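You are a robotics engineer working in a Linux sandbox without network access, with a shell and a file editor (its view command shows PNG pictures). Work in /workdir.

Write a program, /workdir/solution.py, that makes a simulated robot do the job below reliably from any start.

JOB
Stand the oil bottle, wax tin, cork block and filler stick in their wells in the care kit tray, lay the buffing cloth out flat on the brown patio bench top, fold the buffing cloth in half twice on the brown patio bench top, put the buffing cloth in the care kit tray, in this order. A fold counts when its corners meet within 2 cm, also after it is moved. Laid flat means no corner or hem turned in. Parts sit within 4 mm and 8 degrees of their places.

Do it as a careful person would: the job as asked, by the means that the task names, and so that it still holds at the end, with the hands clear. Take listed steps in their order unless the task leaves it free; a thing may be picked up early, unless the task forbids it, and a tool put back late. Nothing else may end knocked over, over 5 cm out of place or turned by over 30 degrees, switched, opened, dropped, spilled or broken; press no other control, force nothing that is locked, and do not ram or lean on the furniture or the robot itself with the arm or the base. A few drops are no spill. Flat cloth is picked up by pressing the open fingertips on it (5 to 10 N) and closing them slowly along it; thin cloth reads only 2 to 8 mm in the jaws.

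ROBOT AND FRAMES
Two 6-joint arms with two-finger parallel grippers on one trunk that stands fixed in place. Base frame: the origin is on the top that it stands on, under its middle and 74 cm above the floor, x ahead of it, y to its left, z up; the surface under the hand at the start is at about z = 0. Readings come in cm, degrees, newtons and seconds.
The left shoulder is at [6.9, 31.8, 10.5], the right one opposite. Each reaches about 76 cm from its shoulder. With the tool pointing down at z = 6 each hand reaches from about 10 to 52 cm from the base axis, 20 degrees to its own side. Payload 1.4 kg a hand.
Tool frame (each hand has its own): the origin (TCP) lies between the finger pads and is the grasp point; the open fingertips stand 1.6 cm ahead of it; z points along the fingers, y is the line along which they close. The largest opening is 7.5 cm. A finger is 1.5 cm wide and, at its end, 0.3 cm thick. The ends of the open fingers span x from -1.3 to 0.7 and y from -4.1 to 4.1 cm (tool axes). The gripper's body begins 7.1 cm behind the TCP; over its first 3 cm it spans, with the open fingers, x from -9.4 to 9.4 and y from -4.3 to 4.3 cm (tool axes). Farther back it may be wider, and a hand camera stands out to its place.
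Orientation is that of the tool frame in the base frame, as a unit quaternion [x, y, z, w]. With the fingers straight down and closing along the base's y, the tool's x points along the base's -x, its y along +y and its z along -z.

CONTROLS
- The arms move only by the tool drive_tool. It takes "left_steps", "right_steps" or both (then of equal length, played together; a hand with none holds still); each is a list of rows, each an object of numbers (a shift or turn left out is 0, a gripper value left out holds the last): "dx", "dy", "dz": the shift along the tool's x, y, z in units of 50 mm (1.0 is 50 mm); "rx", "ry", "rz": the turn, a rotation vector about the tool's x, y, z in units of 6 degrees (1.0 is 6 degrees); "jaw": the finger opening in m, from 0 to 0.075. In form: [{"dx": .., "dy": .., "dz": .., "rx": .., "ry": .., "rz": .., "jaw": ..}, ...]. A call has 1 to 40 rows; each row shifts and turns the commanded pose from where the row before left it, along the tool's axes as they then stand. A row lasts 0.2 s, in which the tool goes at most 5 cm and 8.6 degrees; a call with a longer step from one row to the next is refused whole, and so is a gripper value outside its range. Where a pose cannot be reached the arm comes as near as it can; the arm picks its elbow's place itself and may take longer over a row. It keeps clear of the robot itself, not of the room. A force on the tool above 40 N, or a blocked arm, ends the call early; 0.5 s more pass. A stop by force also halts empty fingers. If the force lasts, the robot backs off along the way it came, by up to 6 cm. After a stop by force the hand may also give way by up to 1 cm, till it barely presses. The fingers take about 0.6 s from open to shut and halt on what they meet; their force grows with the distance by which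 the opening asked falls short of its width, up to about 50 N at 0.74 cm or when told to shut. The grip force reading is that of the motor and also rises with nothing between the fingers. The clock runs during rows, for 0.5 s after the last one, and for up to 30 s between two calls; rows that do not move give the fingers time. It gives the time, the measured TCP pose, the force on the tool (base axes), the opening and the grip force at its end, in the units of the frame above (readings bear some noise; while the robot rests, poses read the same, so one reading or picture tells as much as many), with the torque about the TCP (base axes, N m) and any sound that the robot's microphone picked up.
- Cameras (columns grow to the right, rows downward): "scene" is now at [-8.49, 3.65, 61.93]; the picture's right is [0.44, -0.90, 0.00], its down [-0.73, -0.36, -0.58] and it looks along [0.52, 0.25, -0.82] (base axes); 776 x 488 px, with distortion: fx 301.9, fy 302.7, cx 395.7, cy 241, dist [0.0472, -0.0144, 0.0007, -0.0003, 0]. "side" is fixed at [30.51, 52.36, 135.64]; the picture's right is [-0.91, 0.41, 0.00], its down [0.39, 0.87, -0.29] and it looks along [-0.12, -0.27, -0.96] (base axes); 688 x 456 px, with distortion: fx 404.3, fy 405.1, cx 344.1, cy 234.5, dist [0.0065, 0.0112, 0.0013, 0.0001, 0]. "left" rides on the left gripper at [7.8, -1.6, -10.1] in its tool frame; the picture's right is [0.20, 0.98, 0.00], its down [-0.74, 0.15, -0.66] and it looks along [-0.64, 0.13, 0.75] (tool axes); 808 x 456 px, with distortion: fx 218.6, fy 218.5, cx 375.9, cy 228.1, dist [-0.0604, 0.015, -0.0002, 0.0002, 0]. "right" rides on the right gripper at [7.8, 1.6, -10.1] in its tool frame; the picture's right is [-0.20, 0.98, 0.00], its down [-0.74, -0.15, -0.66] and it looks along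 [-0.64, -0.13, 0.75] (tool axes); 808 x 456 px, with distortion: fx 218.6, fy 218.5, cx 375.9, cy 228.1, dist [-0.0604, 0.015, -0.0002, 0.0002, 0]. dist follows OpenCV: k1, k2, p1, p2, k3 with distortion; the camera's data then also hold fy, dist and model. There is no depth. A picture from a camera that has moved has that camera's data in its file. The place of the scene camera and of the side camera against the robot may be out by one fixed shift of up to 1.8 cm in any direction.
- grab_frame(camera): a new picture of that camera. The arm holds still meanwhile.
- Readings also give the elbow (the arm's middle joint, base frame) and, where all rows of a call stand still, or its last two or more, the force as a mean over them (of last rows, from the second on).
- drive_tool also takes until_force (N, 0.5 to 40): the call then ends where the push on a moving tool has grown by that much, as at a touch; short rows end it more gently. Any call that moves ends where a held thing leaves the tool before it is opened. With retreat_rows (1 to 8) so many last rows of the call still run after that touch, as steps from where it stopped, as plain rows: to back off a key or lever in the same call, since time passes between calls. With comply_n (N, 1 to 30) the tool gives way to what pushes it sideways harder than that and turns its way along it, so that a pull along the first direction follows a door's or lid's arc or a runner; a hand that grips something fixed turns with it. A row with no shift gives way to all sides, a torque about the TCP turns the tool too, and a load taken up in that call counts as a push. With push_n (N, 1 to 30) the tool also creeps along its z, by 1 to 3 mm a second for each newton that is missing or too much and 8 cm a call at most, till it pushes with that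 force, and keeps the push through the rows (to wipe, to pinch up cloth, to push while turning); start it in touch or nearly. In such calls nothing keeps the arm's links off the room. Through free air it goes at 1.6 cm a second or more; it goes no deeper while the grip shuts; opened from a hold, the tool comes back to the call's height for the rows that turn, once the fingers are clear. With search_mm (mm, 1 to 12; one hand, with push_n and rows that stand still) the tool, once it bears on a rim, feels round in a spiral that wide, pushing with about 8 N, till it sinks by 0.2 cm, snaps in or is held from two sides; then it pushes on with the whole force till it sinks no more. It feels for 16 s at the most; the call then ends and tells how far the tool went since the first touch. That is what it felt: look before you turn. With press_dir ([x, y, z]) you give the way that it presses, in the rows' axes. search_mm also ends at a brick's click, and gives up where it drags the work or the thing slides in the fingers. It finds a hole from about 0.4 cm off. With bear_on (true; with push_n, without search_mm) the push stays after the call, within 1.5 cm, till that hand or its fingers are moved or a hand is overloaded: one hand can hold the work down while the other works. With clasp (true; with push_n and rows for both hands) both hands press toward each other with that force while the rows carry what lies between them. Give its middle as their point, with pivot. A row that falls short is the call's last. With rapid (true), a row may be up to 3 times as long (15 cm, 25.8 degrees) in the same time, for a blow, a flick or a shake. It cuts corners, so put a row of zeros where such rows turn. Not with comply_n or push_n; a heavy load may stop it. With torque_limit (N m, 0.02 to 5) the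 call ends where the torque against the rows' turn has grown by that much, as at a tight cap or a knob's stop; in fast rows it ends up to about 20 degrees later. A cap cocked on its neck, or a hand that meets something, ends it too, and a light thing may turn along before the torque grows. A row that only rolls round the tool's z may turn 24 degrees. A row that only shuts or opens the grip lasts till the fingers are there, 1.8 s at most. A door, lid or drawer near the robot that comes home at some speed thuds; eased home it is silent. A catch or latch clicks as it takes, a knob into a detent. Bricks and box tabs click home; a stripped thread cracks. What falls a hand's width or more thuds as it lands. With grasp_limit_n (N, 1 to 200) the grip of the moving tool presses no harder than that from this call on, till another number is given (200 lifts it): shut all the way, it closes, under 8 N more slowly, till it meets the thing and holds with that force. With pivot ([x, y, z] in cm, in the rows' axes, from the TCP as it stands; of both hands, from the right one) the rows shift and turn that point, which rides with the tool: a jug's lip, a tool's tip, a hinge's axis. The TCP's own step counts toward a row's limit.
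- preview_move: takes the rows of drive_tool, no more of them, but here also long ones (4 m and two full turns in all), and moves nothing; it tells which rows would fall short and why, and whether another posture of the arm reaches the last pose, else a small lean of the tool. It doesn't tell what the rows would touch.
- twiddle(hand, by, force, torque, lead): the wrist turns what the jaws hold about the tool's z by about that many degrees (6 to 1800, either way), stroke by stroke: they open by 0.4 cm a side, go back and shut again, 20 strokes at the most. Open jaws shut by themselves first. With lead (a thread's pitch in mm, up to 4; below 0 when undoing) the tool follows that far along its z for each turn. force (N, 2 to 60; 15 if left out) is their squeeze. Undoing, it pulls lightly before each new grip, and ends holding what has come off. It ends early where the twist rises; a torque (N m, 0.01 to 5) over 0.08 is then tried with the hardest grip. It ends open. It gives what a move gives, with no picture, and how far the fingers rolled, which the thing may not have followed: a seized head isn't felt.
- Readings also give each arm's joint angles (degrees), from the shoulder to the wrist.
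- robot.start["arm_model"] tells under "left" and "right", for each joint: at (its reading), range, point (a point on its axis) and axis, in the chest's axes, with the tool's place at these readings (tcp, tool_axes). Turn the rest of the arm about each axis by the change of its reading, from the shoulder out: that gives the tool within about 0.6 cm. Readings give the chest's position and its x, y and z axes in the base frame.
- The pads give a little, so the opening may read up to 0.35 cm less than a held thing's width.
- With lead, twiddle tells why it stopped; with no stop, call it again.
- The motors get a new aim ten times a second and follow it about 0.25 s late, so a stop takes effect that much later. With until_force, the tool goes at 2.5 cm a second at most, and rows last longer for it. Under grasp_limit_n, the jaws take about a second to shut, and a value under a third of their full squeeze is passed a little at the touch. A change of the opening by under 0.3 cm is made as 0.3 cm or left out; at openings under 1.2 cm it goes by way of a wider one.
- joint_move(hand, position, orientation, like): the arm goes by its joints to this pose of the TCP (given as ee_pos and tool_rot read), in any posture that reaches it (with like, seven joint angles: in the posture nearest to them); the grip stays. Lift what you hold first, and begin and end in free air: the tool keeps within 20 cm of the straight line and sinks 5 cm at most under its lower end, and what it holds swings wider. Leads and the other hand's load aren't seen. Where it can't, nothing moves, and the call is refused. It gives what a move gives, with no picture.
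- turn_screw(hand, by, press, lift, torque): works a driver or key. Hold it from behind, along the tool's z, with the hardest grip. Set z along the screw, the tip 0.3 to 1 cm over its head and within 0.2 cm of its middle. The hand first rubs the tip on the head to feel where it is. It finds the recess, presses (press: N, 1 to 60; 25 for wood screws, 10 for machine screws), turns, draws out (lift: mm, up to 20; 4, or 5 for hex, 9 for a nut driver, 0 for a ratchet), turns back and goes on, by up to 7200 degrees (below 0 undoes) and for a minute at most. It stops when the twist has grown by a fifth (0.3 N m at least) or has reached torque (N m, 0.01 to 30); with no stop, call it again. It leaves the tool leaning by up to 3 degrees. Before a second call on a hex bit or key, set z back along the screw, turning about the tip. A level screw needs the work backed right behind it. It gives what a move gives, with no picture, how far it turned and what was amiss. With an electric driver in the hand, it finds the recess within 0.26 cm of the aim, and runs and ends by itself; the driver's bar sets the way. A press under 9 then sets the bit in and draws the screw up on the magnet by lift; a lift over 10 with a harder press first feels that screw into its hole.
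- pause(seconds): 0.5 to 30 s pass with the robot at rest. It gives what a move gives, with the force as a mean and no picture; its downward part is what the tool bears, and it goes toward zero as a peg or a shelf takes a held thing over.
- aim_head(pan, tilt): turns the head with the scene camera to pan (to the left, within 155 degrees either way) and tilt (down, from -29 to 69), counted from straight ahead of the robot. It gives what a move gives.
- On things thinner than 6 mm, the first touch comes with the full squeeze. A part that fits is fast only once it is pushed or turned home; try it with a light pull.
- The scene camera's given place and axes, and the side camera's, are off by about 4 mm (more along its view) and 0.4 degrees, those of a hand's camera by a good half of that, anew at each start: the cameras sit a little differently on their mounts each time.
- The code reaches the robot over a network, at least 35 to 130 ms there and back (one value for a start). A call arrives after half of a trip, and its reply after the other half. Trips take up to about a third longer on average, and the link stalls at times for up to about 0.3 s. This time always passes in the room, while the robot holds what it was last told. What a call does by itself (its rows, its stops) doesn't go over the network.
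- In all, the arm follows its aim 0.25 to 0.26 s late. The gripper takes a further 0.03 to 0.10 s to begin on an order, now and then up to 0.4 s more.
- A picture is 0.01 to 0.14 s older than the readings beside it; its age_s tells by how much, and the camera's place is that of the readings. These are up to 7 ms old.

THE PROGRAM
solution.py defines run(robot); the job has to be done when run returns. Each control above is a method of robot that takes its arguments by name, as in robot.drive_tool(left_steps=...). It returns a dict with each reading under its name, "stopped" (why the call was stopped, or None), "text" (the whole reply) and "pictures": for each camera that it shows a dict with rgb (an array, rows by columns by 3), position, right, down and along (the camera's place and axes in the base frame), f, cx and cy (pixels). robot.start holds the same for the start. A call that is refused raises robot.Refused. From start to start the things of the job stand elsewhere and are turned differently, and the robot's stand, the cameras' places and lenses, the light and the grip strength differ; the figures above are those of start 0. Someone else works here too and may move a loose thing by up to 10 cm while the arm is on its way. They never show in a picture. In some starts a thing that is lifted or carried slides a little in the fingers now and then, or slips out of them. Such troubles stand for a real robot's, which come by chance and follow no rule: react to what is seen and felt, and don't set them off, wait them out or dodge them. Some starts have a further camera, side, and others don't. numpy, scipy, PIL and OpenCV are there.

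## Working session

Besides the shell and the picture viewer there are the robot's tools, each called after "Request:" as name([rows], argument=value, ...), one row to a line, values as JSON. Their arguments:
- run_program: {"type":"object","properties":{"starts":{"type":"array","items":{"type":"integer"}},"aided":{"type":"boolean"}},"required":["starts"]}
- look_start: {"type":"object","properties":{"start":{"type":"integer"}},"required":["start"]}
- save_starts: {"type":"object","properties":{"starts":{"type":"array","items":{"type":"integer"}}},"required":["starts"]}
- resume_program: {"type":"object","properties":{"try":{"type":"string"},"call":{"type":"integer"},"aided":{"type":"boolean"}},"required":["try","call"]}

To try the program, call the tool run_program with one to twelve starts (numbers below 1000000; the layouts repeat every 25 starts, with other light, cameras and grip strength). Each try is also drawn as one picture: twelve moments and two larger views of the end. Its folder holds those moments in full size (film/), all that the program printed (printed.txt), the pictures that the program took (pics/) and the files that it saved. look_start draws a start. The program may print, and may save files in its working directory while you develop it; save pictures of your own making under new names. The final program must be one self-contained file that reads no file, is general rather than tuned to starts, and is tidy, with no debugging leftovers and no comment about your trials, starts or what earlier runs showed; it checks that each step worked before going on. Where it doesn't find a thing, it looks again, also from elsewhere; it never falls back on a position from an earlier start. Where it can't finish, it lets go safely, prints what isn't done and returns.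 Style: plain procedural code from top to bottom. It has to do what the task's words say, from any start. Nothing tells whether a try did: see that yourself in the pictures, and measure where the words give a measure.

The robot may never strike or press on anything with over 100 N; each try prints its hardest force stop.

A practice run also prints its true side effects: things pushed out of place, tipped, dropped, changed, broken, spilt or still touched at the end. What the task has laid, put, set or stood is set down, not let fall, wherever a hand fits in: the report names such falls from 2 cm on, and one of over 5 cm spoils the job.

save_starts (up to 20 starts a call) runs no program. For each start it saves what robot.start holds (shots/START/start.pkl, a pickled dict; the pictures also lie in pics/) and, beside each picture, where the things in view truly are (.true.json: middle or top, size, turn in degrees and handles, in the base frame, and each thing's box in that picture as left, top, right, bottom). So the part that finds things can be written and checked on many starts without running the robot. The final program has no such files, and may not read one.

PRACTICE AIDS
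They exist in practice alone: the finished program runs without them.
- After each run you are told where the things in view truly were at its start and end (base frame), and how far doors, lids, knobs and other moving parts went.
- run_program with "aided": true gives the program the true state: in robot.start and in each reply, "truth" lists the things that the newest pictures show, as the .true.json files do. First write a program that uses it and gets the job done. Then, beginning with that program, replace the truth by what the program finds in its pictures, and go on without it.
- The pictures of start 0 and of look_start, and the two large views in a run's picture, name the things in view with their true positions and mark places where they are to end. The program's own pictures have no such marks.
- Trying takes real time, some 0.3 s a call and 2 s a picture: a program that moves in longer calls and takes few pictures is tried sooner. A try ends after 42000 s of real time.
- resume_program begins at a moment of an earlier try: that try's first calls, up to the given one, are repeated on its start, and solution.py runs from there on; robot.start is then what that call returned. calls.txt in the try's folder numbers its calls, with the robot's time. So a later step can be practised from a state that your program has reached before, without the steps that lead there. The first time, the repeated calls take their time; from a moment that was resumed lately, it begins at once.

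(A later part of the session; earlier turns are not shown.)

```bash
cd /workdir/dev; cat src/00_head.py | sed -n 28,77p; cat src/70_cloth.py src/72_pinch.py
```

```text
STRETCHED = -46.0
# The room that the arms keep between their generously drawn outlines: in general, and while they work hand in hand.
BERTH, CLOSE_BERTH = 1.2, -5.0
FRICTION_LAG = np.array([0.37, 1.12, 0.86, 0.78, 0.7, 0.74])
STIFFNESS = np.array([80.0, 80.0, 80.0, 10.0, 10.0, 10.0])
# How far out an arm may be: its joints' zeros, its base's place, and its camera's place and aim.
ERROR_SPREAD = np.array([1.5, 1.5, 2.0, 2.5, 2.5, 4.0] + [2.0] * 3 + [0.15] * 3 + [0.3] * 3)
# Tool poses from which a hand's camera sees the tray: offset from the tray, pitch, side tilt and roll.
CALIBRATION_VIEWS = {
    "left": (((0, 4, 20), 22, 0, 0), ((12, -4, 19), 27, 0, 0), ((8, 8, 19), 22, 0, -40),
             ((-2, -12, 20), 25, 0, 50), ((-6, 0, 18), 15, 20, 0)),
    "right": (((0, -14, 22), 35, 0, 0), ((-10, -14, 20), 22, 0, 0), ((-12, -8, 22), 30, 0, -40),
              ((6, -20, 20), 27, 0, 50), ((6, -24, 24), 35, 30, 40)),
}

# The tray, in its own frame: the origin is under its middle, x points to the rack with the wells.
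TRAY_HALF, TRAY_HEIGHT, TRAY_FLOOR, RACK_TOP = (16.5, 12.8), 3.6, 0.6, 2.3
BAY_CENTRE, BAY_HALF = np.array([-3.93, 0.0]), (11.94, 12.17)
RACK_CENTRE, RACK_HALF = np.array([12.2, 0.0]), (3.67, 12.17)
TRAY_WALLS = (((-16.19, 0), (0.31, 12.8)), ((8.27, 0), (0.26, 12.8)), ((16.19, 0), (0.31, 12.8)),
              ((0, -12.49), (16.5, 0.31)), ((0, 12.49), (16.5, 0.31)))

# Colours against the bench's, as logarithms (brightness when lit from above, red over green, green over blue),
# and how loosely they hold: steel mirrors what is round it.
AMBER, BROWN, BLACK = (-0.1, 0.2, 0.3, 1), (-0.1, 0.02, 0.13, 1), (-0.35, -0.25, -0.25, 1)
STEEL, YELLOW, CORK = (0.15, -0.22, -0.12, 2.2), (0.31, -0.07, 0.7, 1), (0.25, -0.03, 0.11, 1)
GREY, GREEN, ORANGE = (0.5, -0.19, -0.17, 1), (0.1, -0.3, -0.16, 1), (0.24, 0.02, 0.16, 1)
SHADE = np.array([-0.75, 0.07, 0.06])
# The parts in the order of the job. A size is a radius or two half sides; grip is how far above the foot
# the fingers end; sure is the score from which a sighting counts.
# A profile runs from the foot to the top's middle: share of the size, height, colour from there on.
PARTS = (
    SimpleNamespace(name="oil bottle", size=(1.95,), height=10.4, grip=4.0, sure=0.95, well=(2.08,), seat=np.array([12.28, -8.85]),
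                    profile=((1, 0, BROWN), (1, 7.25, AMBER), (0.59, 8.55, BLACK), (0.59, 10.4, BLACK), (0, 10.4, None))),
    SimpleNamespace(name="wax tin", size=(2.7,), height=3.8, grip=2.05, sure=1.0, well=(2.83,), seat=np.array([12.28, -2.23]),
                    profile=((1, 0, STEEL), (1, 3.8, None), (0.91, 3.8, YELLOW), (0, 3.8, None))),
    SimpleNamespace(name="cork block", size=(2.8, 1.8), height=3.8, grip=2.05, sure=1.25, well=(2.95, 1.95), seat=np.array([12.28, 5.02]),
                    profile=((1, 0, CORK), (1, 3.8, CORK), (0, 3.8, None))),
    SimpleNamespace(name="filler stick", size=(0.9,), height=6.8, grip=4.3, sure=1.05, well=(1.03,), seat=np.array([12.28, 9.84]),
                    profile=((1, 0, GREY), (1, 2.0, GREEN), (1, 4.35, ORANGE), (1, 6.8, ORANGE), (0, 6.8, None))),
)
GRIP_FORCE, GRIP_SLACK, RELEASE_SLACK = 40.0, 2.4, 1.0
CLOTH_SIDE, FOLDED_SIDE, PINCH_OPENING, RIDGE_OPENING, ARCH_OPENING, SIDE_OPENING = 35.0, 17.5, 4.0, 4.4, 6.4, 4.5
# How much is missing at a corner that is bent up, or tucked under.
BENT_GAP, TUCKED_GAP = 1.3, 2.9
# Where the halved cloth lies for the second fold, and how hard the fingers bear down to move more than its top layer.
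STRIP_PLACE, LAYERS_FORCE, SCOOP_FORCE = np.array([40.6, -19.0]), 12.0, 6.0
# How hanging cloth is brought down, in shares of the way and of the height: onto the bench, or over its edge.
SWOOP = (0, 0.11, 0.4, 0.69, 0.89, 0.99, 1), (1, 0.91, 0.74, 0.54, 0.3, 0.1, 0)
DRAG = (0, 0, 0.14, 0.55, 0.84, 1), (1, 0.33, 0.32, 0.26, 0.08, 0)
# --------------------------------------------------------------------------- seeing the cloth


def yellowness(view):
    """Near 1 on the cloth, near 0 on wood and on white."""
    r, g, b = cv2.split(smooth(view, 0.7))
    return np.clip((g - b - 0.39 * (r - b)) / (g + b + 12) / 0.16, 0, 1) * (r > 0.9 * g)


def cloth_hue(view):
    """Like yellowness, but for close views, in which the cloth turns pale where it is seen at a slant."""
    r, g, b = cv2.split(smooth(view, 0.7))
    hue, sure = (g - b) / (np.abs(r - b) + 6), yellowness(view) > 0.9
    return np.clip(1 + (hue - (np.median(hue[sure]) if sure.any() else 0.7)) / 0.24, 0, 1) * (g - b > 0.14 * (g + b))


def cloth_shape(job, view, z=0.2, least=0.5, cell=0.2):
    """The largest yellow patch, the tin aside, mapped on the level z, or None. Its outline runs anticlockwise."""
    tin = PARTS[1]
    hide_part(view, tin, seat_pose(job, tin))
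    ground = grid_points((-25, 75), (-75, 100), cell, z)
    yellow = sample(yellowness(view) * ~view.hidden, project(view, ground))
    mask = cv2.morphologyEx((yellow > least).astype(np.uint8), cv2.MORPH_OPEN, np.ones((3, 3)))
    _, patches = cv2.connectedComponents(cv2.morphologyEx(mask, cv2.MORPH_CLOSE, np.ones((5, 5))))
    areas = np.bincount(patches.ravel(), ((yellow > 0.85) * (patches > 0)).ravel()) * cell ** 2
    if areas.max() < 30:
        return None
    contour = cv2.findContours((patches == areas.argmax()).astype(np.uint8), cv2.RETR_EXTERNAL, cv2.CHAIN_APPROX_NONE)[0][0]
    mask = cv2.drawContours(np.zeros_like(mask), [contour], 0, 1, -1)
    points = ground[mask > 0][:, :2]
    return SimpleNamespace(outline=ground[contour[:, 0, 1], contour[:, 0, 0], :2], points=points, middle=points.mean(0),
                           cover=len(points) * (cell / CLOTH_SIDE) ** 2, cell=cell, origin=ground[0, 0, :2], level=z,
                           depth=cv2.distanceTransform(mask, cv2.DIST_L2, 5) * cell)


def depth_in(shape, points):
    """How far points lie inside the shape's outline."""
    return sample(shape.depth, ((points - shape.origin) / shape.cell)[..., ::-1])


def see_cloth(job):
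    """Get the arms out of the way and look for the cloth: on the bench first, then to the sides."""
    park(job)
    shape = cloth_shape(job, look_towards(job, (36, -18)))
    if shape and shape.middle[1] < 25:
        return shape
    travel(job, {"left": rest_pose(job, "left", 0)})
    for place in ((10, 60), (30, 40), (30, -45)):
        shape = cloth_shape(job, look_towards(job, place))
        if shape:
            return shape
    raise Trouble("the cloth isn't in sight")


def bench_edge(job):
    """The x at which the reddish bench top ends ahead of the robot."""
    park(job)
    view, ground = look_towards(job, (36, -18)), grid_points((45, 75), (-36, -6), 0.25)
    r, g, _ = cv2.split(smooth(view, 1.0))
    redness = np.median(sample(np.log((r + 3) / (g + 3)), project(view, ground)), axis=1)
    return ground[4 + np.argmax(redness[:-8] - redness[8:]), 0, 0]


def hem_pixels(view, yellow, points, normals, reach):
    """Which of these points of an outline have the cloth's edge within reach along their normals, and the edge's pixels."""
    pixels = project(view, points[:, None] + np.linspace(-reach, reach, 41)[:, None] * normals[:, None])
    inside = sample(yellow, pixels) > 0.5
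    found = visible(view, pixels).all(1) & inside[:, :2].all(1) & ~inside[:, -2:].any(1)
    return found, project(view, points + ((inside.mean(1) - 0.5) * 2 * reach)[:, None] * normals)[found]


def aim_by_cloth(job, hand, shape):
    """Correct where the fingertips are reckoned to be, by the cloth's outline in the hand's picture."""
    job.errors[hand][6:9] -= job.aim[hand]
    job.aim[hand] = np.zeros(3)
    view, tip = look(job, hand), tip_of(tool(job, hand))
    reckoned, yellow, change = view.pose, cloth_hue(view), np.zeros(6)
    along = np.roll(shape.outline, -4, 0) - np.roll(shape.outline, 4, 0)
    normals = np.c_[along[:, 1], -along[:, 0], np.zeros(len(along))] / (np.linalg.norm(along, axis=1)[:, None] + 1e-9)
    points = np.c_[shape.outline, np.full(len(along), shape.level)]
    near = np.flatnonzero(np.linalg.norm(points - tip, axis=1) < 27)[::4]
    for reach in (4.0, 2.4, 1.4, 1.0):
        found, pixels = hem_pixels(view, yellow, points[near], normals[near], reach)
        if found.sum() < 8:
            return
        seen, facing = points[near[found]], normals[near[found]]

        def misfit(change):
            view.pose = nudge(reckoned, change)
            off = ((on_plane(view, pixels, shape.level) - seen) * facing).sum(1)
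            return np.r_[off / (0.15 + np.linalg.norm(seen - tip, axis=1) / 70), change / (0.6, 0.6, 0.5, 0.3, 0.3, 0.5)]

        change = least_squares(misfit, change, loss="soft_l1", max_nfev=15).x
        view.pose = nudge(reckoned, change)
    job.aim[hand] = at_height(compose(view.pose, compose(invert(reckoned), (tip, np.eye(3))))[0] - tip, 0)
    job.errors[hand][6:9] += job.aim[hand]
    job.trace("aim", hand, job.aim[hand], change[2:], found.sum(), round(np.median(np.abs(misfit(change))), 1))


def cloth_reach(job, hand, line):
    """How far the cloth reaches to the left and to the right of a line through the fingertips, by the hand's camera."""
    view, frame = look(job, hand), (at_height(tip_of(tool(job, hand)), 0.2), rot_z(line))
    band, yellow = grid_points((0, 4), (8, 23), 0.1) * (1 if hand == "left" else -1, 1, 1), cloth_hue(view)
    inside = [sample(yellow, project(view, place_points(frame, band * (1, side, 1)))) > 0.5 for side in (1, -1)]
    return [8 + 0.1 * np.median(np.cumprod(rows | np.roll(rows, -6, 1) & (np.arange(rows.shape[1]) < 140), 1).sum(1)) for rows in inside]


def sharp_corners(outline, most=125):
    """Indices of the points where an outline turns a corner of at most so many degrees."""
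    ahead, behind = np.roll(outline, -18, 0) - outline, np.roll(outline, 18, 0) - outline
    angles = np.degrees(np.arctan2(ahead[:, 0] * behind[:, 1] - ahead[:, 1] * behind[:, 0], (ahead * behind).sum(1))) % 360
    angles += np.arange(len(angles)) * 1e-6
    least = np.min([np.roll(angles, shift) for shift in range(-15, 16)], axis=0)
    return np.flatnonzero((angles == least) & (angles < most))


def stretches(outline, corners, first, way):
    """Stretches of an outline from one of its corners, one way round: where each ends, how far it bows, and if at a corner."""
    order = (first + way * np.arange(len(outline) // 2)) % len(outline)
    points = outline[order] - outline[first]
    lengths = np.linalg.norm(points, axis=1) + 1e-9
    inward = way * np.tril(points[:, None, 0] * points[:, 1] - points[:, None, 1] * points[:, 0]) / lengths[:, None]
    bows = np.maximum(-inward, inward / 2).max(1)
    ends = {*np.flatnonzero(np.isin(order, corners)), *(np.argmax(lengths > length) for length in (21, 24.5, 28, 31.5))}
    return [(outline[order[end]], bows[end], order[end] in corners) for end in ends if 19 < lengths[end] < CLOTH_SIDE + 3]


def four_sides(shape):
    """The quadrilateral that fits a shape: its corners, anticlockwise from the far left, the sides that follow them,
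    how much cloth is missing at each corner, and how far the far side is shifted to the left against the near one."""
    centre, size, angle = cv2.minAreaRect(shape.outline.astype(np.float32))
    corners = cv2.boxPoints((centre, size, angle)).astype(float)
    turn = wrap(angle, 90)
    corners = corners[np.argsort([(heading(corner - centre) - turn) % 360 for corner in corners])]
    for band in (4.0, 2.0, 1.2):
        lines = []
        for a, b in zip(corners, np.roll(corners, -1, 0)):
            along, out = (shape.outline - a) @ unit(b - a) / norm(b - a), (shape.outline - a) @ direction(heading(b - a) - 90)
            points = shape.outline[(np.abs(along - 0.5) < 0.42) & (np.abs(out) < band)]
            dx, dy, x, y = cv2.fitLine(np.r_[points, [a, b]].astype(np.float32), cv2.DIST_L1, 0, 0.01, 0.01).ravel()
            lines.append((-dy, dx, dy * x - dx * y))
        crossings = np.cross(np.roll(lines, 1, 0), lines)
        corners = crossings[:, :2] / crossings[:, 2:]
    tips = np.array([shape.outline[np.argsort(shape.outline @ unit(shape.middle - corner))[:3]].mean(0) for corner in corners])
    return SimpleNamespace(corners=corners, sides=np.linalg.norm(np.roll(corners, -1, 0) - corners, axis=1),
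                           gaps=np.linalg.norm(shape.points - corners[:, None], axis=-1).min(1),
                           shear=(norm(tips[0] - tips[2]) - norm(tips[1] - tips[3])) / math.sqrt(2))
# --------------------------------------------------------------------------- pinching the cloth


def pinch_pose(job, hand, point, yaw, room=1.2):
    """The most upright clear pose, short of a straight arm, with level fingertips on a point and the tool turned to a heading."""
    level, options = float(ground_level(job, at_height(point, 0))), []
    for pitch in range(-36, 41, 4):
        poses = [tip_pose(at_height(point, level + z), attitude(yaw, pitch)) for z in (0, 4)]
        joints = [joints_for(job, hand, pose, 6) for pose in poses]
        if all(q is not None for q in joints):
            options.append((abs(pitch - 1) + max(0, STRETCHED - joints[0][2]), poses))
    return next((poses[0] for _, poses in sorted(options, key=lambda option: option[0]) if clearance(job, hand, poses, 5).min() > room), None)


def pinch_near(job, hand, shape, target, yaw, margin, skews):
    """The cost and pose of the best pinch near a point of the outline, with both fingertips well on the cloth.

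    skews gives the cost of each turn of the tool away from the heading yaw.
    """
    points = shape.points[np.linalg.norm(shape.points - target, axis=1) < 8]
    options = []
    for skew, cost in skews.items():
        across = direction(yaw + skew + 90) * PINCH_OPENING / 2
        fits = np.min([depth_in(shape, points + side * across) for side in (-1, 0, 1)], axis=0) > margin
        if fits.any():
            point = points[np.argmin(np.linalg.norm(points - target, axis=1) + 100 * ~fits)]
            pose = pinch_pose(job, hand, point, yaw + skew)
            if pose:
                failures = sum(norm(point - spot) < 2.5 for spot in job.failed_spots)
                options.append((cost + norm(point - target) + 5 * (1 + pose[1][2, 2]) + 4 * failures, pose))
    return min(options, key=lambda option: option[0], default=(math.inf, None))


def yaw_of(pose):
    return wrap(heading(pose[1][:, 1]) - 90)


def bear_down(job, spots, forces, heights=(), shares=(0.6, 1)):
    """Bring the fingertips down at these poses through these heights and press with growing shares of these forces."""
    follow(job, {hand: [must_reach(job, hand, above(pose, z)) for z in (*heights, *[0.1] * len(shares))] for hand, pose in spots.items()},
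           forces={hand: np.r_[np.zeros(len(heights)), shares] * forces[hand] for hand in spots})


def press(job, spots, forces):
    """Settle just over these poses, then put the fingertips down and press with these forces."""
    come_to(job, {hand: above(pose, 1.6) for hand, pose in spots.items()})
    bear_down(job, spots, forces, (1.2, 0.7, 0.3, 0.1), (0.2, 0.5, 0.8, 1))


def shut_along(job, spots, force, opening, pressed=True):
    """Close the pressed fingertips slowly to an opening; should a call be stopped, press again and go on."""
    for _ in range(8):
        try:
            if not pressed:
                bear_down(job, spots, dict.fromkeys(spots, force))
            steps = 1 + int(max(width(job, hand) - opening for hand in spots) / 0.45)
            return set_jaws(job, {hand: np.linspace(width(job, hand), opening, steps + 1)[1:] if opening else [0] * 3
                                  for hand in spots}, grasp_limit_n=200)
        except Trouble:
            pressed = False


def pinch(job, spots, force=7.0, gathered=1.3):
    """Press the open fingertips on the cloth at these poses and close them along it, easing off for the last squeeze."""
    press(job, spots, dict.fromkeys(spots, force))
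    shut_along(job, spots, force, gathered)
    shut_along(job, spots, 4.0, 0, False)


def holds_cloth(job, hand):
    return 0.185 < width(job, hand) < 3


def let_go(job, hands, opening=PINCH_OPENING, rise=6.0):
    """Open the fingers and lift them off the cloth."""
    set_jaws(job, {hand: [opening] for hand in hands})
    carry(job, {hand: [tip_of(tool(job, hand)) + rise * UP] for hand in hands}, step=2)


def stroke(job, spots, shifts, jaws=None, force=3.0, rise=6.0):
    """Press the fingertips lightly on the cloth at these poses and slide them along the bench."""
    paths = {}
    for hand, pose in spots.items():
        poses = [pose] + [nearest_pose(job, hand, tip_of(pose) + at_height(share * shifts[hand], 0.1), pose[1], job.q[hand])
                          for share in np.linspace(0.2, 1, 5)]
        last = np.argmin(np.r_[clearance(job, hand, poses[1:], PINCH_OPENING + 0.5), 0] > 0.9)
        paths[hand] = [must_reach(job, hand, poses[min(k, last)]) for k in range(1, 6)]
    follow(job, paths, jaws, dict.fromkeys(paths, [force] * 5))
    carry(job, {hand: [tip_of(tool(job, hand)) + rise * UP] for hand in spots}, step=2)


def hover(job, shape, spots, opening):
    """Take the hands over poses on the cloth, and let their cameras correct their aim by its shape, if that is given."""
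    travel(job, {hand: above(pose, 4) for hand, pose in spots.items()}, dict.fromkeys(spots, opening))
    if shape:
        note(job, job.robot.pause(seconds=0.5))
        for hand in spots:
            aim_by_cloth(job, hand, shape)


def take(job, shape, spots, aim=True):
    """Pinch the cloth at these poses; a hand that comes up empty tries again a little further in."""
    job.failed_spots += [tip_of(pose)[:2] for pose in spots.values()]
    hover(job, shape if aim else None, spots, PINCH_OPENING)
    for attempt in range(1, 4):
        pinch(job, spots)
        spots = {hand: (pose[0] + at_height(0.6 * unit(shape.middle - tip_of(pose)[:2]), 0), pose[1])
                 for hand, pose in spots.items() if not holds_cloth(job, hand)}
        if not spots:
            return
        let_go(job, spots, PINCH_OPENING + 0.4 * attempt, 3.5)
    raise Trouble("the fingers don't get hold of the cloth")


def landing_pose(job, hand, point, yaw):
    """A clear pose with level fingertips on a point, turned from this heading by as little as the arm needs."""
    for turn in sorted(range(-112, 113, 8), key=abs):
        pose = pinch_pose(job, hand, point, yaw + turn, 1.5)
        if pose:
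            return pose
    raise Trouble(f"the {hand} hand can't get down at {np.round(point, 1)}")


def lay_start(landing, way, height, swing=0.0):
    """Where the fingertips wait before they lay the cloth along a way that ends at the landing pose."""
    return tip_of(landing) + at_height(swing * unit(way) - way, height + swing / 4)


def draw_down(job, landings, way, height, swing=0.0, profile=SWOOP):
    """Draw the hanging cloth down along the bench; a swing back first makes its lower edge land further behind."""
    shares, levels = np.array(profile)
    curve = np.c_[np.outer(shares - 1, way), np.maximum(levels * height, 1.5)]
    lengths = np.r_[0, np.cumsum(np.linalg.norm(np.diff(curve, axis=0), axis=1))]
    marks = np.r_[np.arange(0 if swing else 2, lengths[-1] - 4, 3.9), lengths[-1] - np.array([3.5, 1.6, 0.5, 0])]
    offsets = [at_height(share * swing * unit(way) - way, height + swing / 4) for share in (0.62, 0.24) if swing]
    offsets += list(np.array([np.interp(marks, lengths, values) for values in curve.T]).T)
    paths = {}
    for hand, landing in landings.items():
        start, paths[hand] = tool(job, hand), [job.q[hand]]
        for offset, share in zip(offsets, np.clip((np.arange(len(offsets)) - 1) / (len(offsets) - 4), 0, 1)):
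            pose = nearest_pose(job, hand, tip_of(landing) + offset, blend(start, landing, share)[1], paths[hand][-1])
            paths[hand].append(must_reach(job, hand, pose))
    follow(job, {hand: path[1:] for hand, path in paths.items()})


def put_cloth_down(job):
    """After a mishap, lower what the hands may still hold, beside the tray or where they are, and get them clear."""
    for _ in range(4):
        tips = {hand: tip_of(tool(job, hand)) for hand in HANDS}
        high = {hand: tip for hand, tip in tips.items() if width(job, hand) < 3 and tip[2] > 6}
        try:
            if high:
                middle = np.mean(list(high.values()), axis=0)
                shift = at_height((36, -20) if len(high) == 2 or "right" in high else (30, left_lane(job) - 8), middle[2]) - middle
                shift *= middle[1] < 40
                carry(job, {hand: [tip + shift, at_height(tip + shift, 4)] for hand, tip in high.items()},
                      {hand: attitude(bearing(hand, tip + shift), 20) for hand, tip in high.items()})
            low = [hand for hand in HANDS if width(job, hand) < 3 or tip_of(tool(job, hand))[2] < 3]
            return let_go(job, low) if low else None
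        except Trouble:
            pass
    set_jaws(job, {hand: [PINCH_OPENING] for hand in HANDS})
```

```bash
cd /workdir/dev; cat src/74_flatten.py src/76_fold.py; cat dbg.py x_m1.py x_all.py
```

```text
# --------------------------------------------------------------------------- laying the cloth out


def left_lane(job):
    """The y along which the left hand works beside the tray."""
    return min(place_points(job.tray, box_corners((-16.5, 16.5), (-12.8, 12.8), (0,)))[:, 1].min() - 6, -3.0)


def hem_place(job, hand, outward, apart):
    """Where a hand ends up that lays the cloth outward, as far as the left arm reaches, or inward."""
    lane = left_lane(job)
    far = ARM_BASE["left"][0] + math.sqrt(56.5 ** 2 - min(45.0, ARM_BASE["left"][1] - lane) ** 2)
    return np.array([far if outward else 21.5, lane - apart * (hand == "right")])


def round_base(hand, radius, angle, z):
    return at_height(ARM_BASE[hand][:2] + radius * direction(angle), z)


def draw_out(job, shape):
    """Lift the cloth by an outlying tip and draw it out along the bench; gives the way that its tail points."""
    options = []
    for tip, hand in itertools.product(shape.outline[sharp_corners(shape.outline, 150)], HANDS):
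        yaw = bearing(hand, tip) + wrap(heading(tip - shape.middle) - bearing(hand, tip), 180)
        cost, pose = pinch_near(job, hand, shape, tip, yaw, 1.6, {skew: abs(skew) / 30 for skew in range(-75, 76, 25)})
        options.append((cost - norm(tip - shape.middle) + 4 * (hand == "left"), hand, pose))
    _, hand, pose = min(options, key=lambda option: option[0], default=(0, None, None))
    if not pose:
        raise Trouble("the cloth is out of reach")
    take(job, shape, {hand: pose}, aim=False)
    head = np.array((20, -22) if hand == "left" else (24, -36))
    way, landing = head - (53, left_lane(job) - 1), landing_pose(job, hand, head, bearing(hand, head))
    start, finish = bearing(hand, pose[0]), lay_start(landing, way, 47)
    carry(job, {hand: [at_height(tip_of(pose), 20), round_base(hand, 29, start, 55)]}, {hand: attitude(start, 20)}, 3.5)
    arc = [easy_pose(job, hand, round_base(hand, 28, angle, 56), pitch=60) for angle in np.linspace(start, bearing(hand, finish), 4)[1:]]
    follow(job, joint_paths(job, {hand: arc}))
    carry(job, {hand: [finish]}, {hand: landing[1]})
    note(job, job.robot.pause(seconds=2))
    draw_down(job, {hand: landing}, way, 47)
    let_go(job, [hand])
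    return -unit(way)


def skew_costs(job, hand, outward):
    """The drawback of each turn of the jaws against the hem: askew they hold badly, and one that the arm
    can't keep till the end twists the corner."""
    skews = np.arange(-105 if hand == "left" else -45, 106, 15)
    kept = np.array([skew for skew in skews if pinch_pose(job, hand, hem_place(job, hand, outward, 31), skew, 1.5)] + [360])
    return {skew: 1.2 * abs(math.sin(math.radians(2 * skew))) + abs(skew) / 150 + np.abs(kept - skew).min() / 14 for skew in skews}


def plan_lay(job, shape, ends, skews):
    """How the left and the right hand take the cloth at two points of its outline and which way they lay it, or None."""
    yaw = wrap(heading(ends[0] - ends[1]) - 90)
    outward = (shape.middle - ends[0]) @ direction(yaw) < 0
    if abs(yaw) > 120:
        return None
    costs, poses = zip(*(pinch_near(job, hand, shape, end, yaw, 1.2, skews[hand, outward]) for hand, end in zip(HANDS, ends)))
    if not all(poses) or any(arm_gap(job, {hand: must_reach(job, hand, raised(job, hand, pose, height))
                                           for hand, pose in zip(HANDS, poses)}) < 3 for height in (0, 13)):
        return None
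    return SimpleNamespace(cost=sum(costs) + (not outward), spots=dict(zip(HANDS, poses)), yaw=yaw, outward=outward, ends=ends)


def choose_hold(job, shape, trail):
    """The plan to lift the cloth by a corner that has trailed, and as much of a hem beside it as lies open; or None."""
    edge, holds, best = shape.outline, [], (-math.inf, None)
    corners = sharp_corners(edge, 135)
    skews = {key: skew_costs(job, *key) for key in itertools.product(HANDS, (True, False))}
    for first, way in itertools.product(corners, (1, -1)):
        lag = (edge[corners] @ trail).max() - edge[first] @ trail
        for end, bow, at_corner in stretches(edge, corners, first, way):
            length = norm(end - edge[first])
            merit = min(length, CLOTH_SIDE) - 1.2 * max(0, lag - 2) - 2.5 * max(0, bow - 0.9 - 0.04 * length) + 5 * (at_corner and length > 31)
            holds += [(merit + 4 * (length < 31), (edge[first], end)), (merit, (end, edge[first]))]
    for merit, ends in sorted(holds, key=lambda hold: -hold[0]):
        plan = plan_lay(job, shape, ends, skews) if merit - 6 > max(best[0], -5) else None
        if plan and merit - plan.cost > best[0]:
            best = merit - plan.cost, plan
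    job.trace("hold", round(best[0], 1))
    return best[1]


def hands_apart(job):
    return norm(tip_of(tool(job, "left")) - tip_of(tool(job, "right")))


def stretch(job):
    """Draw the right hand away till the taut cloth holds it back; gives the distance between the hands."""
    tip, apart = tip_of(tool(job, "right")), hands_apart(job)
    for extra in np.arange(1.5, 1.25 * CLOTH_SIDE - apart, 1.5):
        carry(job, {"right": [tip - (0, extra, 0)]})
        if apart + extra - hands_apart(job) > 1.3:
            break
    return hands_apart(job)


def lay_out(job, shape, plan):
    """Lift the cloth with both hands, stretch it and draw it down on the bench; gives the way that its tail points."""
    def landings(apart):
        return {hand: landing_pose(job, hand, hem_place(job, hand, plan.outward, apart), yaw_of(plan.spots[hand]) - plan.yaw) for hand in HANDS}

    take(job, shape, plan.spots)
    start, height, swing, profile = (24, 33, 11, SWOOP) if plan.outward else (job.edge + 1.5, 36.5, 0, DRAG)
    way = np.array([hem_place(job, "left", plan.outward, 0)[0] - start, 0])
    spots, routes = landings(max(hands_apart(job) - 1, 17)), {}
    carry(job, {hand: [at_height(tip_of(tool(job, hand)), 13)] for hand in HANDS})
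    for hand in HANDS:
        first, last = tip_of(tool(job, hand)), lay_start(spots[hand], way, height, swing)
        routes[hand] = [at_height((first + last) / 2, 27), last]
    carry(job, routes, {hand: spots[hand][1] for hand in HANDS})
    spots = landings(stretch(job) - 0.3)
    job.trace("apart", round(hands_apart(job), 1), [(round(wrap(yaw_of(plan.spots[h]) - plan.yaw)), round(yaw_of(spots[h]))) for h in HANDS])
    draw_down(job, spots, way, height, swing, profile)
    bear_down(job, spots, dict.fromkeys(HANDS, 3.0), (0.8, 0.3), (0.2, 0.5, 0.8, 1))
    # The inner fingers stay put while the outer ones spread the corners.
    spread = {hand: spots[hand][1][:2, 1] * np.clip(spots[hand][1][:2, 1] @ (2 * np.sign(way[0]), side), -2.4, 2.4)
              for hand, side in zip(HANDS, (1.2, -2.4))}
    stroke(job, spots, spread, dict.fromkeys(HANDS, np.linspace(1.3, PINCH_OPENING + 0.5, 5)))
    return -unit(way)


def draw_diagonal(job, shape, quad, first):
    """Hold the cloth at both ends of a diagonal and draw these apart: right over a corner that is bent, else till it is square."""
    ends = dict(zip(HANDS, (first, first + 2)))
    ways = {hand: unit(quad.corners[end] - shape.middle) for hand, end in ends.items()}
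    spots = {hand: landing_pose(job, hand, quad.corners[end] - 5.5 * ways[hand], bearing(hand, quad.corners[end])) for hand, end in ends.items()}
    bent = [hand for hand, end in ends.items() if quad.gaps[end] > BENT_GAP]
    hover(job, shape if first else None, spots, 1.3)
    for hand in bent:
        press(job, spots, {**dict.fromkeys(HANDS, 7.0), hand: 2.0})
        stroke(job, {hand: spots[hand]}, {hand: 5.8 * ways[hand]}, force=2.0, rise=2.5)
        glide(job, {hand: [above(pose, 2.5)] for hand, pose in spots.items()})
    if not bent:
        wanted = hands_apart(job) + 0.7 * abs(quad.shear) + 0.3
        press(job, spots, dict.fromkeys(HANDS, 2.5))
        for extra in np.arange(0.5, 3.6, 0.3):
            job.trace("  pull", round(extra, 1), round(hands_apart(job) - wanted, 2))
            if hands_apart(job) > wanted:
                break
            follow(job, {hand: [must_reach(job, hand, nearest_pose(job, hand, tip_of(pose) + at_height(extra * ways[hand], 0.1), pose[1], job.q[hand]))]
                         for hand, pose in spots.items()}, forces=dict.fromkeys(HANDS, [2.5]))
        carry(job, {hand: [tip_of(tool(job, hand)) + 5 * UP] for hand in HANDS}, step=2)


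def turn_round(job, shape, turn):
    """Turn the cloth where it lies by about a right angle, so that other corners come to the bench's edge."""
    touch = 9 * direction(90 - turn / 2)
    slide(job, shape.middle, np.array([37.0, -22.0]), turn, {"left": touch, "right": -touch}, 0, 5.0)


def spread_square(shape):
    """The quadrilateral of a cloth that is spread out and lies square to the robot, else None."""
    quad = four_sides(shape) if shape.cover > 0.93 else None
    fits = quad and 32 < quad.sides.min() and quad.sides.max() < 38 and abs(wrap(heading(quad.corners[0] - quad.corners[1]))) < 15
    return quad if fits else None


def lay_flat(job):
    """Lift and lay the cloth, each time by corners that trailed the time before, till it is seen to lie flat and square.

    A corner that is tucked under is made to trail over the bench's edge, which hooks it out.
    """
    trail, smoothed, best, stalls = np.zeros(2), 0, 0.0, 0
    for _ in range(40):
        try:
            shape = see_cloth(job)
            job.hook("flat", shape)
            best, stalls = (shape.cover, 0) if shape.cover > best + 0.03 else (best, stalls + 1)
            quad = spread_square(shape)
            if quad:
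                gap, worst, askew = quad.gaps.max(), quad.gaps.argmax(), quad.shear
                if gap < BENT_GAP and shape.cover > 0.99 and quad.sides.min() > 34 and abs(askew) < 0.45 + 0.15 * smoothed:
                    return shape
                if smoothed < (2 if gap > BENT_GAP else 5) and gap < TUCKED_GAP:
                    smoothed += 1
                    draw_diagonal(job, shape, quad, worst % 2 if gap > BENT_GAP else int(askew > 0))
                    continue
                if gap > BENT_GAP:
                    trail = np.array([-1.0, 0.0])
                    if worst in (1, 2):
                        job.trace("turn tuck")
                        turn_round(job, shape, -85 if worst == 1 else 85)
                        shape = see_cloth(job)
                        job.hook("turned", shape)
            elif stalls >= 3 and 0.42 < shape.cover and best < 0.93:
                trail, best = np.zeros(2), 0.0
                job.trace("turn round")
                turn_round(job, shape, -80)
                continue
            smoothed, plan = 0, choose_hold(job, shape, trail) if shape.middle[1] < 25 else None
            if plan:
                job.trace("lay", np.array(plan.ends).round().tolist(), round(plan.yaw), plan.outward)
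            trail = lay_out(job, shape, plan) if plan else draw_out(job, shape)
            job.failed_spots = []
        except Trouble as trouble:
            job.trace("TROUBLE", trouble)
            put_cloth_down(job)
    raise Trouble("the cloth doesn't come to lie flat")
# --------------------------------------------------------------------------- the first fold


def facing_side(shape, angle):
    """The middle of a four-sided shape's side that faces most nearly a heading, that of the side opposite, and
    the heading which the first one faces."""
    corners = four_sides(shape).corners
    middles = (corners + np.roll(corners, -1, 0)) / 2
    side = np.argmax([unit(middles[k] - middles[k - 2]) @ direction(angle) for k in range(4)])
    return middles[side], middles[side - 2], heading(middles[side] - middles[side - 2])


def centre_on(job, shape, spots, line, opening):
    """Hover over poses on a line across the cloth; gives them shifted to where it reaches equally far on both sides."""
    hover(job, shape, spots, opening)
    centred = {}
    for hand, (position, axes) in spots.items():
        left, right = cloth_reach(job, hand, line)
        across = at_height(direction(line + 90), 0)
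        shift = (tip_of(tool(job, hand)) - tip_of(spots[hand])) @ across + (left - right) / 2
        job.trace("  centre", hand, round(left, 1), round(right, 1), round(shift, 1))
        centred[hand] = position + across * shift * (abs(shift) < 1.2 and abs(left + right - CLOTH_SIDE) < 2), axes
    job.hook("centred")
    return centred


def check_halves(job, line):
    """The cloth has to slope down from the fingers equally far on both sides of a line."""
    note(job, job.robot.pause(seconds=0.5))
    reach = np.array([cloth_reach(job, hand, line) for hand in HANDS])
    job.trace("  tent", reach.round(1).tolist())
    job.hook("tent")
    if np.abs(reach[:, 0] - reach[:, 1]).max() > 1.9:
        raise Trouble("the cloth isn't held by its middle")


def drape(job, spots, line):
    """Lift the cloth by the line between two pinches till its halves hang together beyond the bench's edge, and draw it in."""
    first, apart = tip_of(spots["left"])[:2], norm((tip_of(spots["left"]) - tip_of(spots["right"]))[:2])
    edge, lane = job.edge, left_lane(job)

    def move(stops):
        routes = {hand: [] for hand in HANDS}
        for (point, z, share), hand in itertools.product(stops, HANDS):
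            angle = line + share * (-89 - line)
            tip = at_height(point + (hand == "right") * (apart + 0.3 + 0.7 * share) * direction(angle), z)
            axes = rot(at_height(30 * share * direction(angle), 0)) @ rot_z(angle - line) @ spots[hand][1]
            routes[hand].append(nearest_pose(job, hand, tip, axes, job.q[hand]))
        follow(job, joint_paths(job, routes, 2))

    if not all(holds_cloth(job, hand) for hand in HANDS):
        raise Trouble("the fingers don't get hold of the cloth's middle")
    move([(first, 7, 0)])
    check_halves(job, line)
    move([(first + way * ((46, lane) - first), z, share) for way, z, share in ((0, 11, 0.2), (0.1, 15, 0.5), (0.3, 19, 0.8), (1, 20, 1))])
    move([((edge + 1.5, lane), 20, 1)])
    note(job, job.robot.pause(seconds=1))
    job.hook("hang")
    move([((x, lane), z, 1) for x, z in ((edge + 1.5, 11), (edge - 4, 10), (edge - 21, 9), (29, 4.5))])
    set_jaws(job, dict.fromkeys(HANDS, [PINCH_OPENING]))
    carry(job, {hand: [tip_of(tool(job, hand)) + (0, side, 5), tip_of(tool(job, hand)) + (3, 4 * side, 9)]
                for hand, side in zip(HANDS, (1, -1))}, step=2)


def see_fold(job, length, excess=2.2, gap=2.5):
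    """Look at the folded cloth, which has to be a rectangle of that length, without layers that stand out."""
    shape = see_cloth(job)
    job.hook("fold", shape)
    quad = four_sides(shape)
    off = np.sort(quad.sides) - (FOLDED_SIDE, FOLDED_SIDE, length, length)
    if off.min() < -3 or off.max() > excess or quad.gaps.max() > gap:
        raise Trouble("the fold has come out askew")
    return shape


def fold_once(job, shape):
    """Fold the flat cloth by the middles of its side hems; the fold ends up towards the robot."""
< truncated lines 277-278 >
...ng_side(shape, 90)
        line = angle - 180
        spots = {"left": pinch_pose(job, "left", left + 1.6 * direction(line), line),
                 "right": pinch_pose(job, "right", right - 1.6 * direction(line), angle)}
        if all(spots.values()):
            break
        way = np.array([job.edge - 24, left_lane(job) - 15]) - shape.middle
        slide(job, shape.middle, shape.middle + way + unit(way), -wrap(angle, 90),
              {hand: 9 * unit(way) + side * 9 * direction(angle) for hand, side in zip(HANDS, (1, -1))}, 0, 4.0)
        shape = see_cloth(job)
        job.hook("moved", shape)
    else:
        raise Trouble("the cloth is out of reach")
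    spots = centre_on(job, shape, spots, line, RIDGE_OPENING)
    # Bearing down draws the far-stretched left arm back a little.
    spots["left"] = nudge(spots["left"], (0.45, 0, 0, 0, 0, 0))
    pinch(job, spots)
    drape(job, spots, line)
    return see_fold(job, CLOTH_SIDE + 0.7)


def slide(job, start, goal, turn, touches, opening, force):
    """Press fingertips on the cloth at these offsets from a point, and slide that to a goal with a turn.

    The hands draw apart a little on the way, which keeps the cloth taut.
    """
    def pose(hand, yaw, pitch, share, z=0.1):
        point = start + share * (goal - start) + rot_z(share * turn)[:2, :2] @ touches[hand] * (1 + 0.12 * share ** 0.7)
        axes = attitude(yaw + (share - 0.5) * turn)
        return nearest_pose(job, hand, at_height(point, z), rot(-pitch * rot_z(bearing(hand, point))[:, 1]) @ axes)

    def options(hand):
        for offset, pitch in itertools.product(range(-60, 61, 30), (0, 20)):
            yaw = bearing(hand, tip_of(pose(hand, 0, 0, 0.5))) + offset
            poses = [pose(hand, yaw, pitch, share) for share in (0, 0.5, 1)]
            twist = max(abs(wrap(yaw_of(p) - yaw - share * turn)) for p, share in zip(poses, (-0.5, 0, 0.5)))
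            merit = min(3, clearance(job, hand, poses, opening + 1).min()) - twist / 8 - pitch / 60 - abs(offset) / 600
            yield SimpleNamespace(hand=hand, merit=merit, stance=(hand, yaw, pitch), joints=[must_reach(job, hand, p) for p in poses])

    def merit(choice):
        return sum(option.merit for option in choice) + min(
            4, *(arm_gap(job, {**job.q, **{option.hand: option.joints[k] for option in choice}}) for k in range(3)))

    stances = {option.hand: option.stance for option in max(itertools.product(*map(options, touches)), key=merit)}
    shares = eased(max(3, norm(goal - start) + 0.22 * abs(turn)) / 1.5 + 1)
    travel(job, {hand: pose(*stance, 0, 3.5) for hand, stance in stances.items()}, dict.fromkeys(stances, opening))
    press(job, {hand: pose(*stance, 0) for hand, stance in stances.items()}, dict.fromkeys(stances, force))
    follow(job, {hand: [must_reach(job, hand, pose(*stance, share)) for share in shares] for hand, stance in stances.items()},
           forces=dict.fromkeys(stances, [force] * len(shares)))
    carry(job, {hand: [tip_of(tool(job, hand)) + 6 * UP] for hand in stances}, step=2)
"""dev helpers: truth, logging"""
import os,sys,pickle,time,core
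from core import *
np.set_printoptions(precision=2,suppress=True,linewidth=200)
def start_no(): return int(os.getcwd().split('start')[-1])
LOGF=None
def log(*a,**k):
    global LOGF
    if LOGF is None: LOGF=open('log.txt','w')
    print(*a,file=LOGF,flush=True,**k)
class Spy:
    """wraps robot: remembers truth, keeps pictures"""
    def __init__(s,robot): s.r=robot; s.start=robot.start; s.Refused=robot.Refused; s.truth={t['name']:t for t in robot.start.get('truth') or []}; s.n=0; s.pics=[]; s.calls=0; s.t0=time.time(); s.cmd={h:read_pose(robot.start,h) for h in HANDS}; s.moves=[]
    def __getattr__(s,name):
        f=getattr(s.r,name)
        def g(**kw):
            r=f(**kw); s.calls+=1
            if name=='drive_tool':
                for h in HANDS:
                    if h+'_steps' not in kw: continue
                    Q=[]
                    for w in kw[h+'_steps']:
                        s.cmd[h]=compose(s.cmd[h],(5*np.array([w.get(k,0) for k in('dx','dy','dz')]),rot(6*np.array([w.get(k,0) for k in('rx','ry','rz')])))); Q.append(inverse(h,s.cmd[h]))
                    if r['stopped']: s.cmd[h]=read_pose(r,h)
                    s.moves.append((h,Q,inverse(h,read_pose(r,h)),r['stopped'],s.calls))
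            if name=='grab_frame':
                s.n+=1; s.truth.update({t['name']:t for t in r.get('truth') or []}); s.seen=[t['name'] for t in r.get('truth') or []]
            elif r.get('stopped'): log('STOPPED',name,r['stopped'][:170])
            elif name=='drive_tool' and 'out of reach' in r['text']: log('SHORT',[l for l in r['text'].splitlines() if 'out of reach' in l],[np.round(r[h+'_ee_pos']).tolist() for h in HANDS],[np.round(r[h+'_joint angles']).tolist() for h in HANDS])
            return r
        return g
_look=core.look
def look(job,camera,tag=''):
    v=_look(job,camera); v.cam=camera; v.tag=tag; v.truth=dict(job.robot.truth); v.reading={k:x for k,x in job.reading.items() if k not in('pictures','text','truth','arm_model')}; v.arms={h:job.q[h].copy() for h in HANDS}
    w=SimpleNamespace(**vars(v)); os.makedirs('v',exist_ok=True); w.file=f'v/{len(job.robot.pics):03d}.png'; cv2.imwrite(w.file,v.rgb,[cv2.IMWRITE_PNG_COMPRESSION,1]); w.rgb=None; w.hidden=np.packbits(v.hidden); w.call=job.robot.calls
    job.robot.pics.append(w); return v
core.look=look
def dump(job):
    job.trace=job.hook=None
    pickle.dump((SimpleNamespace(**{k:v for k,v in vars(job).items() if k!='robot'}),job.robot.pics),open('views.pkl','wb'))
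def load(run,keep=None):
    job,V=pickle.load(open(f'/workdir/runs/{run}/views.pkl','rb')); V=[v for v in V if not keep or keep(v)]; job.trace=print
    for v in V:
        v.rgb=cv2.imread(f'/workdir/runs/{run}/{v.file}') if hasattr(v,'file') else cv2.imdecode(v.png,1); v.hidden=np.unpackbits(v.hidden)[:v.rgb[:,:,0].size].reshape(v.rgb.shape[:2])>0
    return job,V
def keep(job,name): pickle.dump(SimpleNamespace(**{k:v for k,v in vars(job).items() if k not in('robot','reading','trace','hook')}),open(f'job_{name}.pkl','wb')); log('KEEP',name,'calls',job.robot.calls,'t',job.reading['time'])
def restore(robot,run,name):
    job=pickle.load(open(f'/workdir/runs/{run}/job_{name}.pkl','rb')); job.robot=robot; job.trace=log; job.failed_spots=[]; job.hook=lambda name:cloth(job,'h '+name); note(job,robot.start); job.load=getattr(job,'load',dict.fromkeys(HANDS,np.zeros((0,3)))); return job
def miss(job,hand,pose):
    p,R=tool(job,hand); return p-pose[0],rotvec(R@pose[1].T)
def cloth(job,tag,cam='scene'):
    look(job,cam,tag); return truth_log(job,tag)
def truth_log(job,tag):
    t=job.robot.truth['buffing cloth']; C=np.array(t['own_corners'])
    log('CLOTH',tag,'' if 'buffing cloth' in job.robot.seen else 'STALE',C.tolist(),t['lies_open'],'t',job.reading['time'],'calls',job.robot.calls)
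    return C
def tag(job,name): job.robot.pics[-1].tag=name
def spread(C): return round(max(norm(a[:2]-b[:2]) for a in C for b in C),1)
def wrap_fn(name,after=None,before=None):
    f=getattr(core,name)
    def g(*a,**k):
        if before: before(*a,**k)
        r=f(*a,**k)
        if after: after(r,*a,**k)
        return r
    setattr(core,name,g); globals()[name]=g
def _take(job,shape,spots,**k):
    [v for v in job.robot.pics if v.cam=='scene'][-1].spots=spots
wrap_fn('take',before=_take)
def _pinched(r,job,spots,*a,**k):
    for h,p in spots.items(): log('  pinch',h,tip_of(p)[:2].round(1),'yaw',round(heading(p[1][:,1])-90),'tilt',round(math.degrees(math.acos(-p[1][2,2]))),'off',(tip_of(tool(job,h))-tip_of(p)).round(1),'w',width(job,h))
wrap_fn('pinch',_pinched)
def _pressed(r,job,spots,force,*a,**k):
    log('  press',force,*[((tip_of(tool(job,h))-tip_of(p)).round(1),job.reading[h+'_force']) for h,p in spots.items()])
wrap_fn('press',_pressed)
def true_parts(job,seated=True):
    for part in PARTS:
        job.places[part.name]=compose(job.tray,(at_height(part.seat,.6),np.eye(3)))

def parts_from_truth(job):
    for part in PARTS:
        for n,t in job.robot.truth.items():
            if n.endswith(part.name): job.places[part.name]=(at_height(t['centre'],t['foot_top_z'][0]),rot_z(t['yaw']+90))
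def state(job,name):
    shape=see_cloth(job); t=job.robot.truth['buffing cloth']['lies_open']; tag(job,f'{name} {t} {shape.cover:.2f}'); C=truth_log(job,name)
    if shape.cover>.7 or name[0]!='s':
        q=four_sides(shape); log('  quad',q.corners.round(1).tolist(),'sides',q.sides.round(1),'gaps',q.gaps.round(1)); shape.quad=q
    if name[0]!='s':
        D=np.linalg.norm(C[:,None]-C,axis=-1); log('  pairs',np.sort(D[np.triu_indices(4,1)]).round(1))
    return shape,t
def guarded(f):
    def run(robot):
        import traceback
        box=[]
        try: f(Spy(robot),box)
        except Exception as e: log('FAILED',traceback.format_exc()[-900:])
        finally:
            if box: dump(box[0])
    return run
def end_job(robot,run):
    job=pickle.load(open(f'/workdir/runs/{run}/views.pkl','rb'))[0]; job.robot=robot; job.trace=log; note(job,robot.start); return job
def corners(job): return np.array(job.robot.truth['buffing cloth']['own_corners'])
def closeup(job,hand,point,tag,yaw=None,z=7):
    yaw=bearing(hand,point) if yaw is None else yaw
    p=at_height(np.array(point[:2])-3*direction(yaw),z)
    travel(job,{hand:nearest_pose(job,hand,p,attitude(yaw,10),job.q[hand])},{hand:7.5}); note(job,job.robot.pause(seconds=.5)); look(job,hand,tag); return truth_log(job,tag)
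def dist(job,tag,cam='scene'):
    C=cloth(job,tag,cam); log('  d01 d12 d23 d30 d02 d13',[float(round(norm(C[i]-C[j]),1)) for i,j in ((0,1),(1,2),(2,3),(3,0),(0,2),(1,3))]); return C
def take_at(job,pts,yaws=None):
    spots={h:pinch_pose(job,h,np.array(p[:2]),(yaws or {}).get(h,0)) for h,p in pts.items()}
    travel(job,{h:above(p,4) for h,p in spots.items()},dict.fromkeys(spots,4)); pinch(job,spots); return spots
def rapid(job,hands,offsets):
    rows={}
    for h in hands:
        base=job.command[h]; poses=[base]+[(base[0]+np.array(o[:3],float),rot(np.array(o[3:6] if len(o)>3 else (0,0,0),float))@base[1]) for o in offsets]
        rows[h]=[row_between(a,b) for a,b in zip(poses,poses[1:])]; job.command[h]=poses[-1]
    drive(job,rows,rapid=True)
def jshake(job,hands,dqs):
    rows={}
    for h in hands:
        q=inverse(h,job.command[h]); poses=[job.command[h]]+[forward(h,q+np.array(d,float)) for d in dqs]
        rows[h]=[row_between(a,b) for a,b in zip(poses,poses[1:])]; job.command[h]=poses[-1]
    t=job.reading['time']; drive(job,rows,rapid=True); log('  shake took',round(job.reading['time']-t,1),len(dqs),[l for l in job.reading['text'].split('\n') if 'reach' in l or 'stop' in l])
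def variant():
    import fcntl
    with open('/workdir/dev/queue.txt','r+') as f:
        fcntl.flock(f,fcntl.LOCK_EX); L=f.read().splitlines(); f.seek(0); f.truncate(); f.write('\n'.join(L[1:]))
    log('VARIANT',L[0]); return SimpleNamespace(**eval('dict(%s)'%L[0]))
def flat108(robot,box):
    job=restore(robot,'042_start108','parts'); box.append(job)
    travel(job,{h:above(rest_pose(job,h),1) for h in HANDS})
    return job,state(job,'s5')[0]
def pairs(job,tag,cam='scene',P=((0,1),(3,2))):
    look(job,cam,tag); C=corners(job); log('PAIRS',tag,*[(C[j]-C[i]).round(1) for i,j in P],'z',C[:,2],'tips',*[tip_of(tool(job,h)).round(1) for h in HANDS],'w',[width(job,h) for h in HANDS],'' if 'buffing cloth' in job.robot.seen else 'STALE'); return C
def move_tips(job,routes,axes,step=2.5): carry(job,routes,axes,step)
def half108(robot,box,run='052_start108'):
    job=end_job(robot,run); box.append(job); job.hook=lambda n:None
    job.command={h:read_pose(robot.start,h) for h in HANDS}
    for k in range(2): travel(job,{h:above(rest_pose(job,h),1-k) for h in HANDS})
    return job,state(job,'f1')[0]
LIMIT=[1200]
def hooks(job):
    job.trace=log; count=itertools.count()
    def hook(name,shape=None):
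        if name in('open','in','deep','shut','lshut','arc','swept','end'):
            if name=='open': tag(job,name); C=corners(job); o=np.argsort(-C[:,0]); job.order=[*sorted(o[:2],key=lambda k:C[k,2]),*sorted(o[2:],key=lambda k:-C[k,2])]
            else:
                if name in('lshut','arc','swept'): look(job,'left',name)
                look(job,'right',name)
            C=corners(job)[job.order]; t=tip_of(tool(job,'right'))
            return log('#',name.ljust(6),'B',C[0],'rel',*(C[1:]-C[0]).round(1),'MAX %.1f'%max(norm(a-b) for a in C for b in C),'| held-tip',*(C[2:]-t).round(1),'z %.1f'%t[2],'w',[width(job,h) for h in HANDS],'' if 'buffing cloth' in job.robot.seen else 'STALE')
        if name in('sshut','sin'): look(job,'left',name)
        if shape is None: look(job,'scene')
        t=job.robot.truth['buffing cloth']; C=np.array(t['own_corners']); D=np.sort(np.linalg.norm(C[:,None]-C,axis=-1)[np.triu_indices(4,1)]).round(1); k=next(count)
        s=f"@{k} {name} call {job.robot.calls} t {job.reading['time']:.0f} open {t['lies_open']}"+('' if 'buffing cloth' in job.robot.seen else ' STALE')
        if shape is not None:
            s+=f' cover {shape.cover:.2f}'
            if name!='flat' or shape.cover>.8: q=four_sides(shape); s+=f' sides {q.sides.round(1)} gaps {q.gaps.round(1)}'+(f' shear {q.shear:.1f}' if shape.cover>.8 else '')
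            pickle.dump(SimpleNamespace(**{k:v for k,v in vars(job).items() if k not in('robot','reading','trace','hook')}),open(f'job_{job.robot.calls}.pkl','wb'))
        if name!='flat': s+=f' pairs {D} w {[width(job,h) for h in HANDS]}'
        if name=='flat' and job.reading['time']>LIMIT[0]: log(s); raise KeyError('time')
        log(s); log('   C',C.tolist()); [v for v in job.robot.pics if v.cam=='scene'][-1].tag=f"{name}{k} {t['lies_open']}"
    job.hook=hook
def resume(robot,box,run,call):
    job=pickle.load(open(f'/workdir/runs/{run}/job_{call}.pkl','rb')); job.robot=robot; job.aim=getattr(job,'aim',dict.fromkeys(HANDS,np.zeros(3))); job.on_cloth=True; job.berth=1.2; job.edge=getattr(job,'edge',job.tray[0][0]+29.5); note(job,robot.start); box.append(job); hooks(job); return job
import sys; sys.path.insert(0,'/workdir/dev')
from dbg import *
@guarded
def run(robot,box):
    v=variant(); g=lambda k,d:getattr(v,k,d); job=resume(robot,box,v.run,v.call)
    shape=see_cloth(job); job.hook('fold',shape)
    F=core.facing_side; first=[1]
    core.facing_side=lambda shape,angle:F(shape,g('angle',180) if first and first.pop() else angle)
    fold_again(job,shape)
    if g('stow',1): stow(job)
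    log('END',job.reading['time'])
import sys; sys.path.insert(0,'/workdir/dev')
from dbg import *
@guarded
def run(robot,box):
    B=core.begin
    def begin(r): job=B(r); box.append(job); hooks(job); return job
    core.begin=begin; core.print=log
    S=core.stand_in_well
    def stand(job,part): S(job,part); log('DONE',part.name,job.reading['time'],robot.calls)
    core.stand_in_well=stand
    core.run(robot); log('END',box[0].reading['time'],robot.calls)
```

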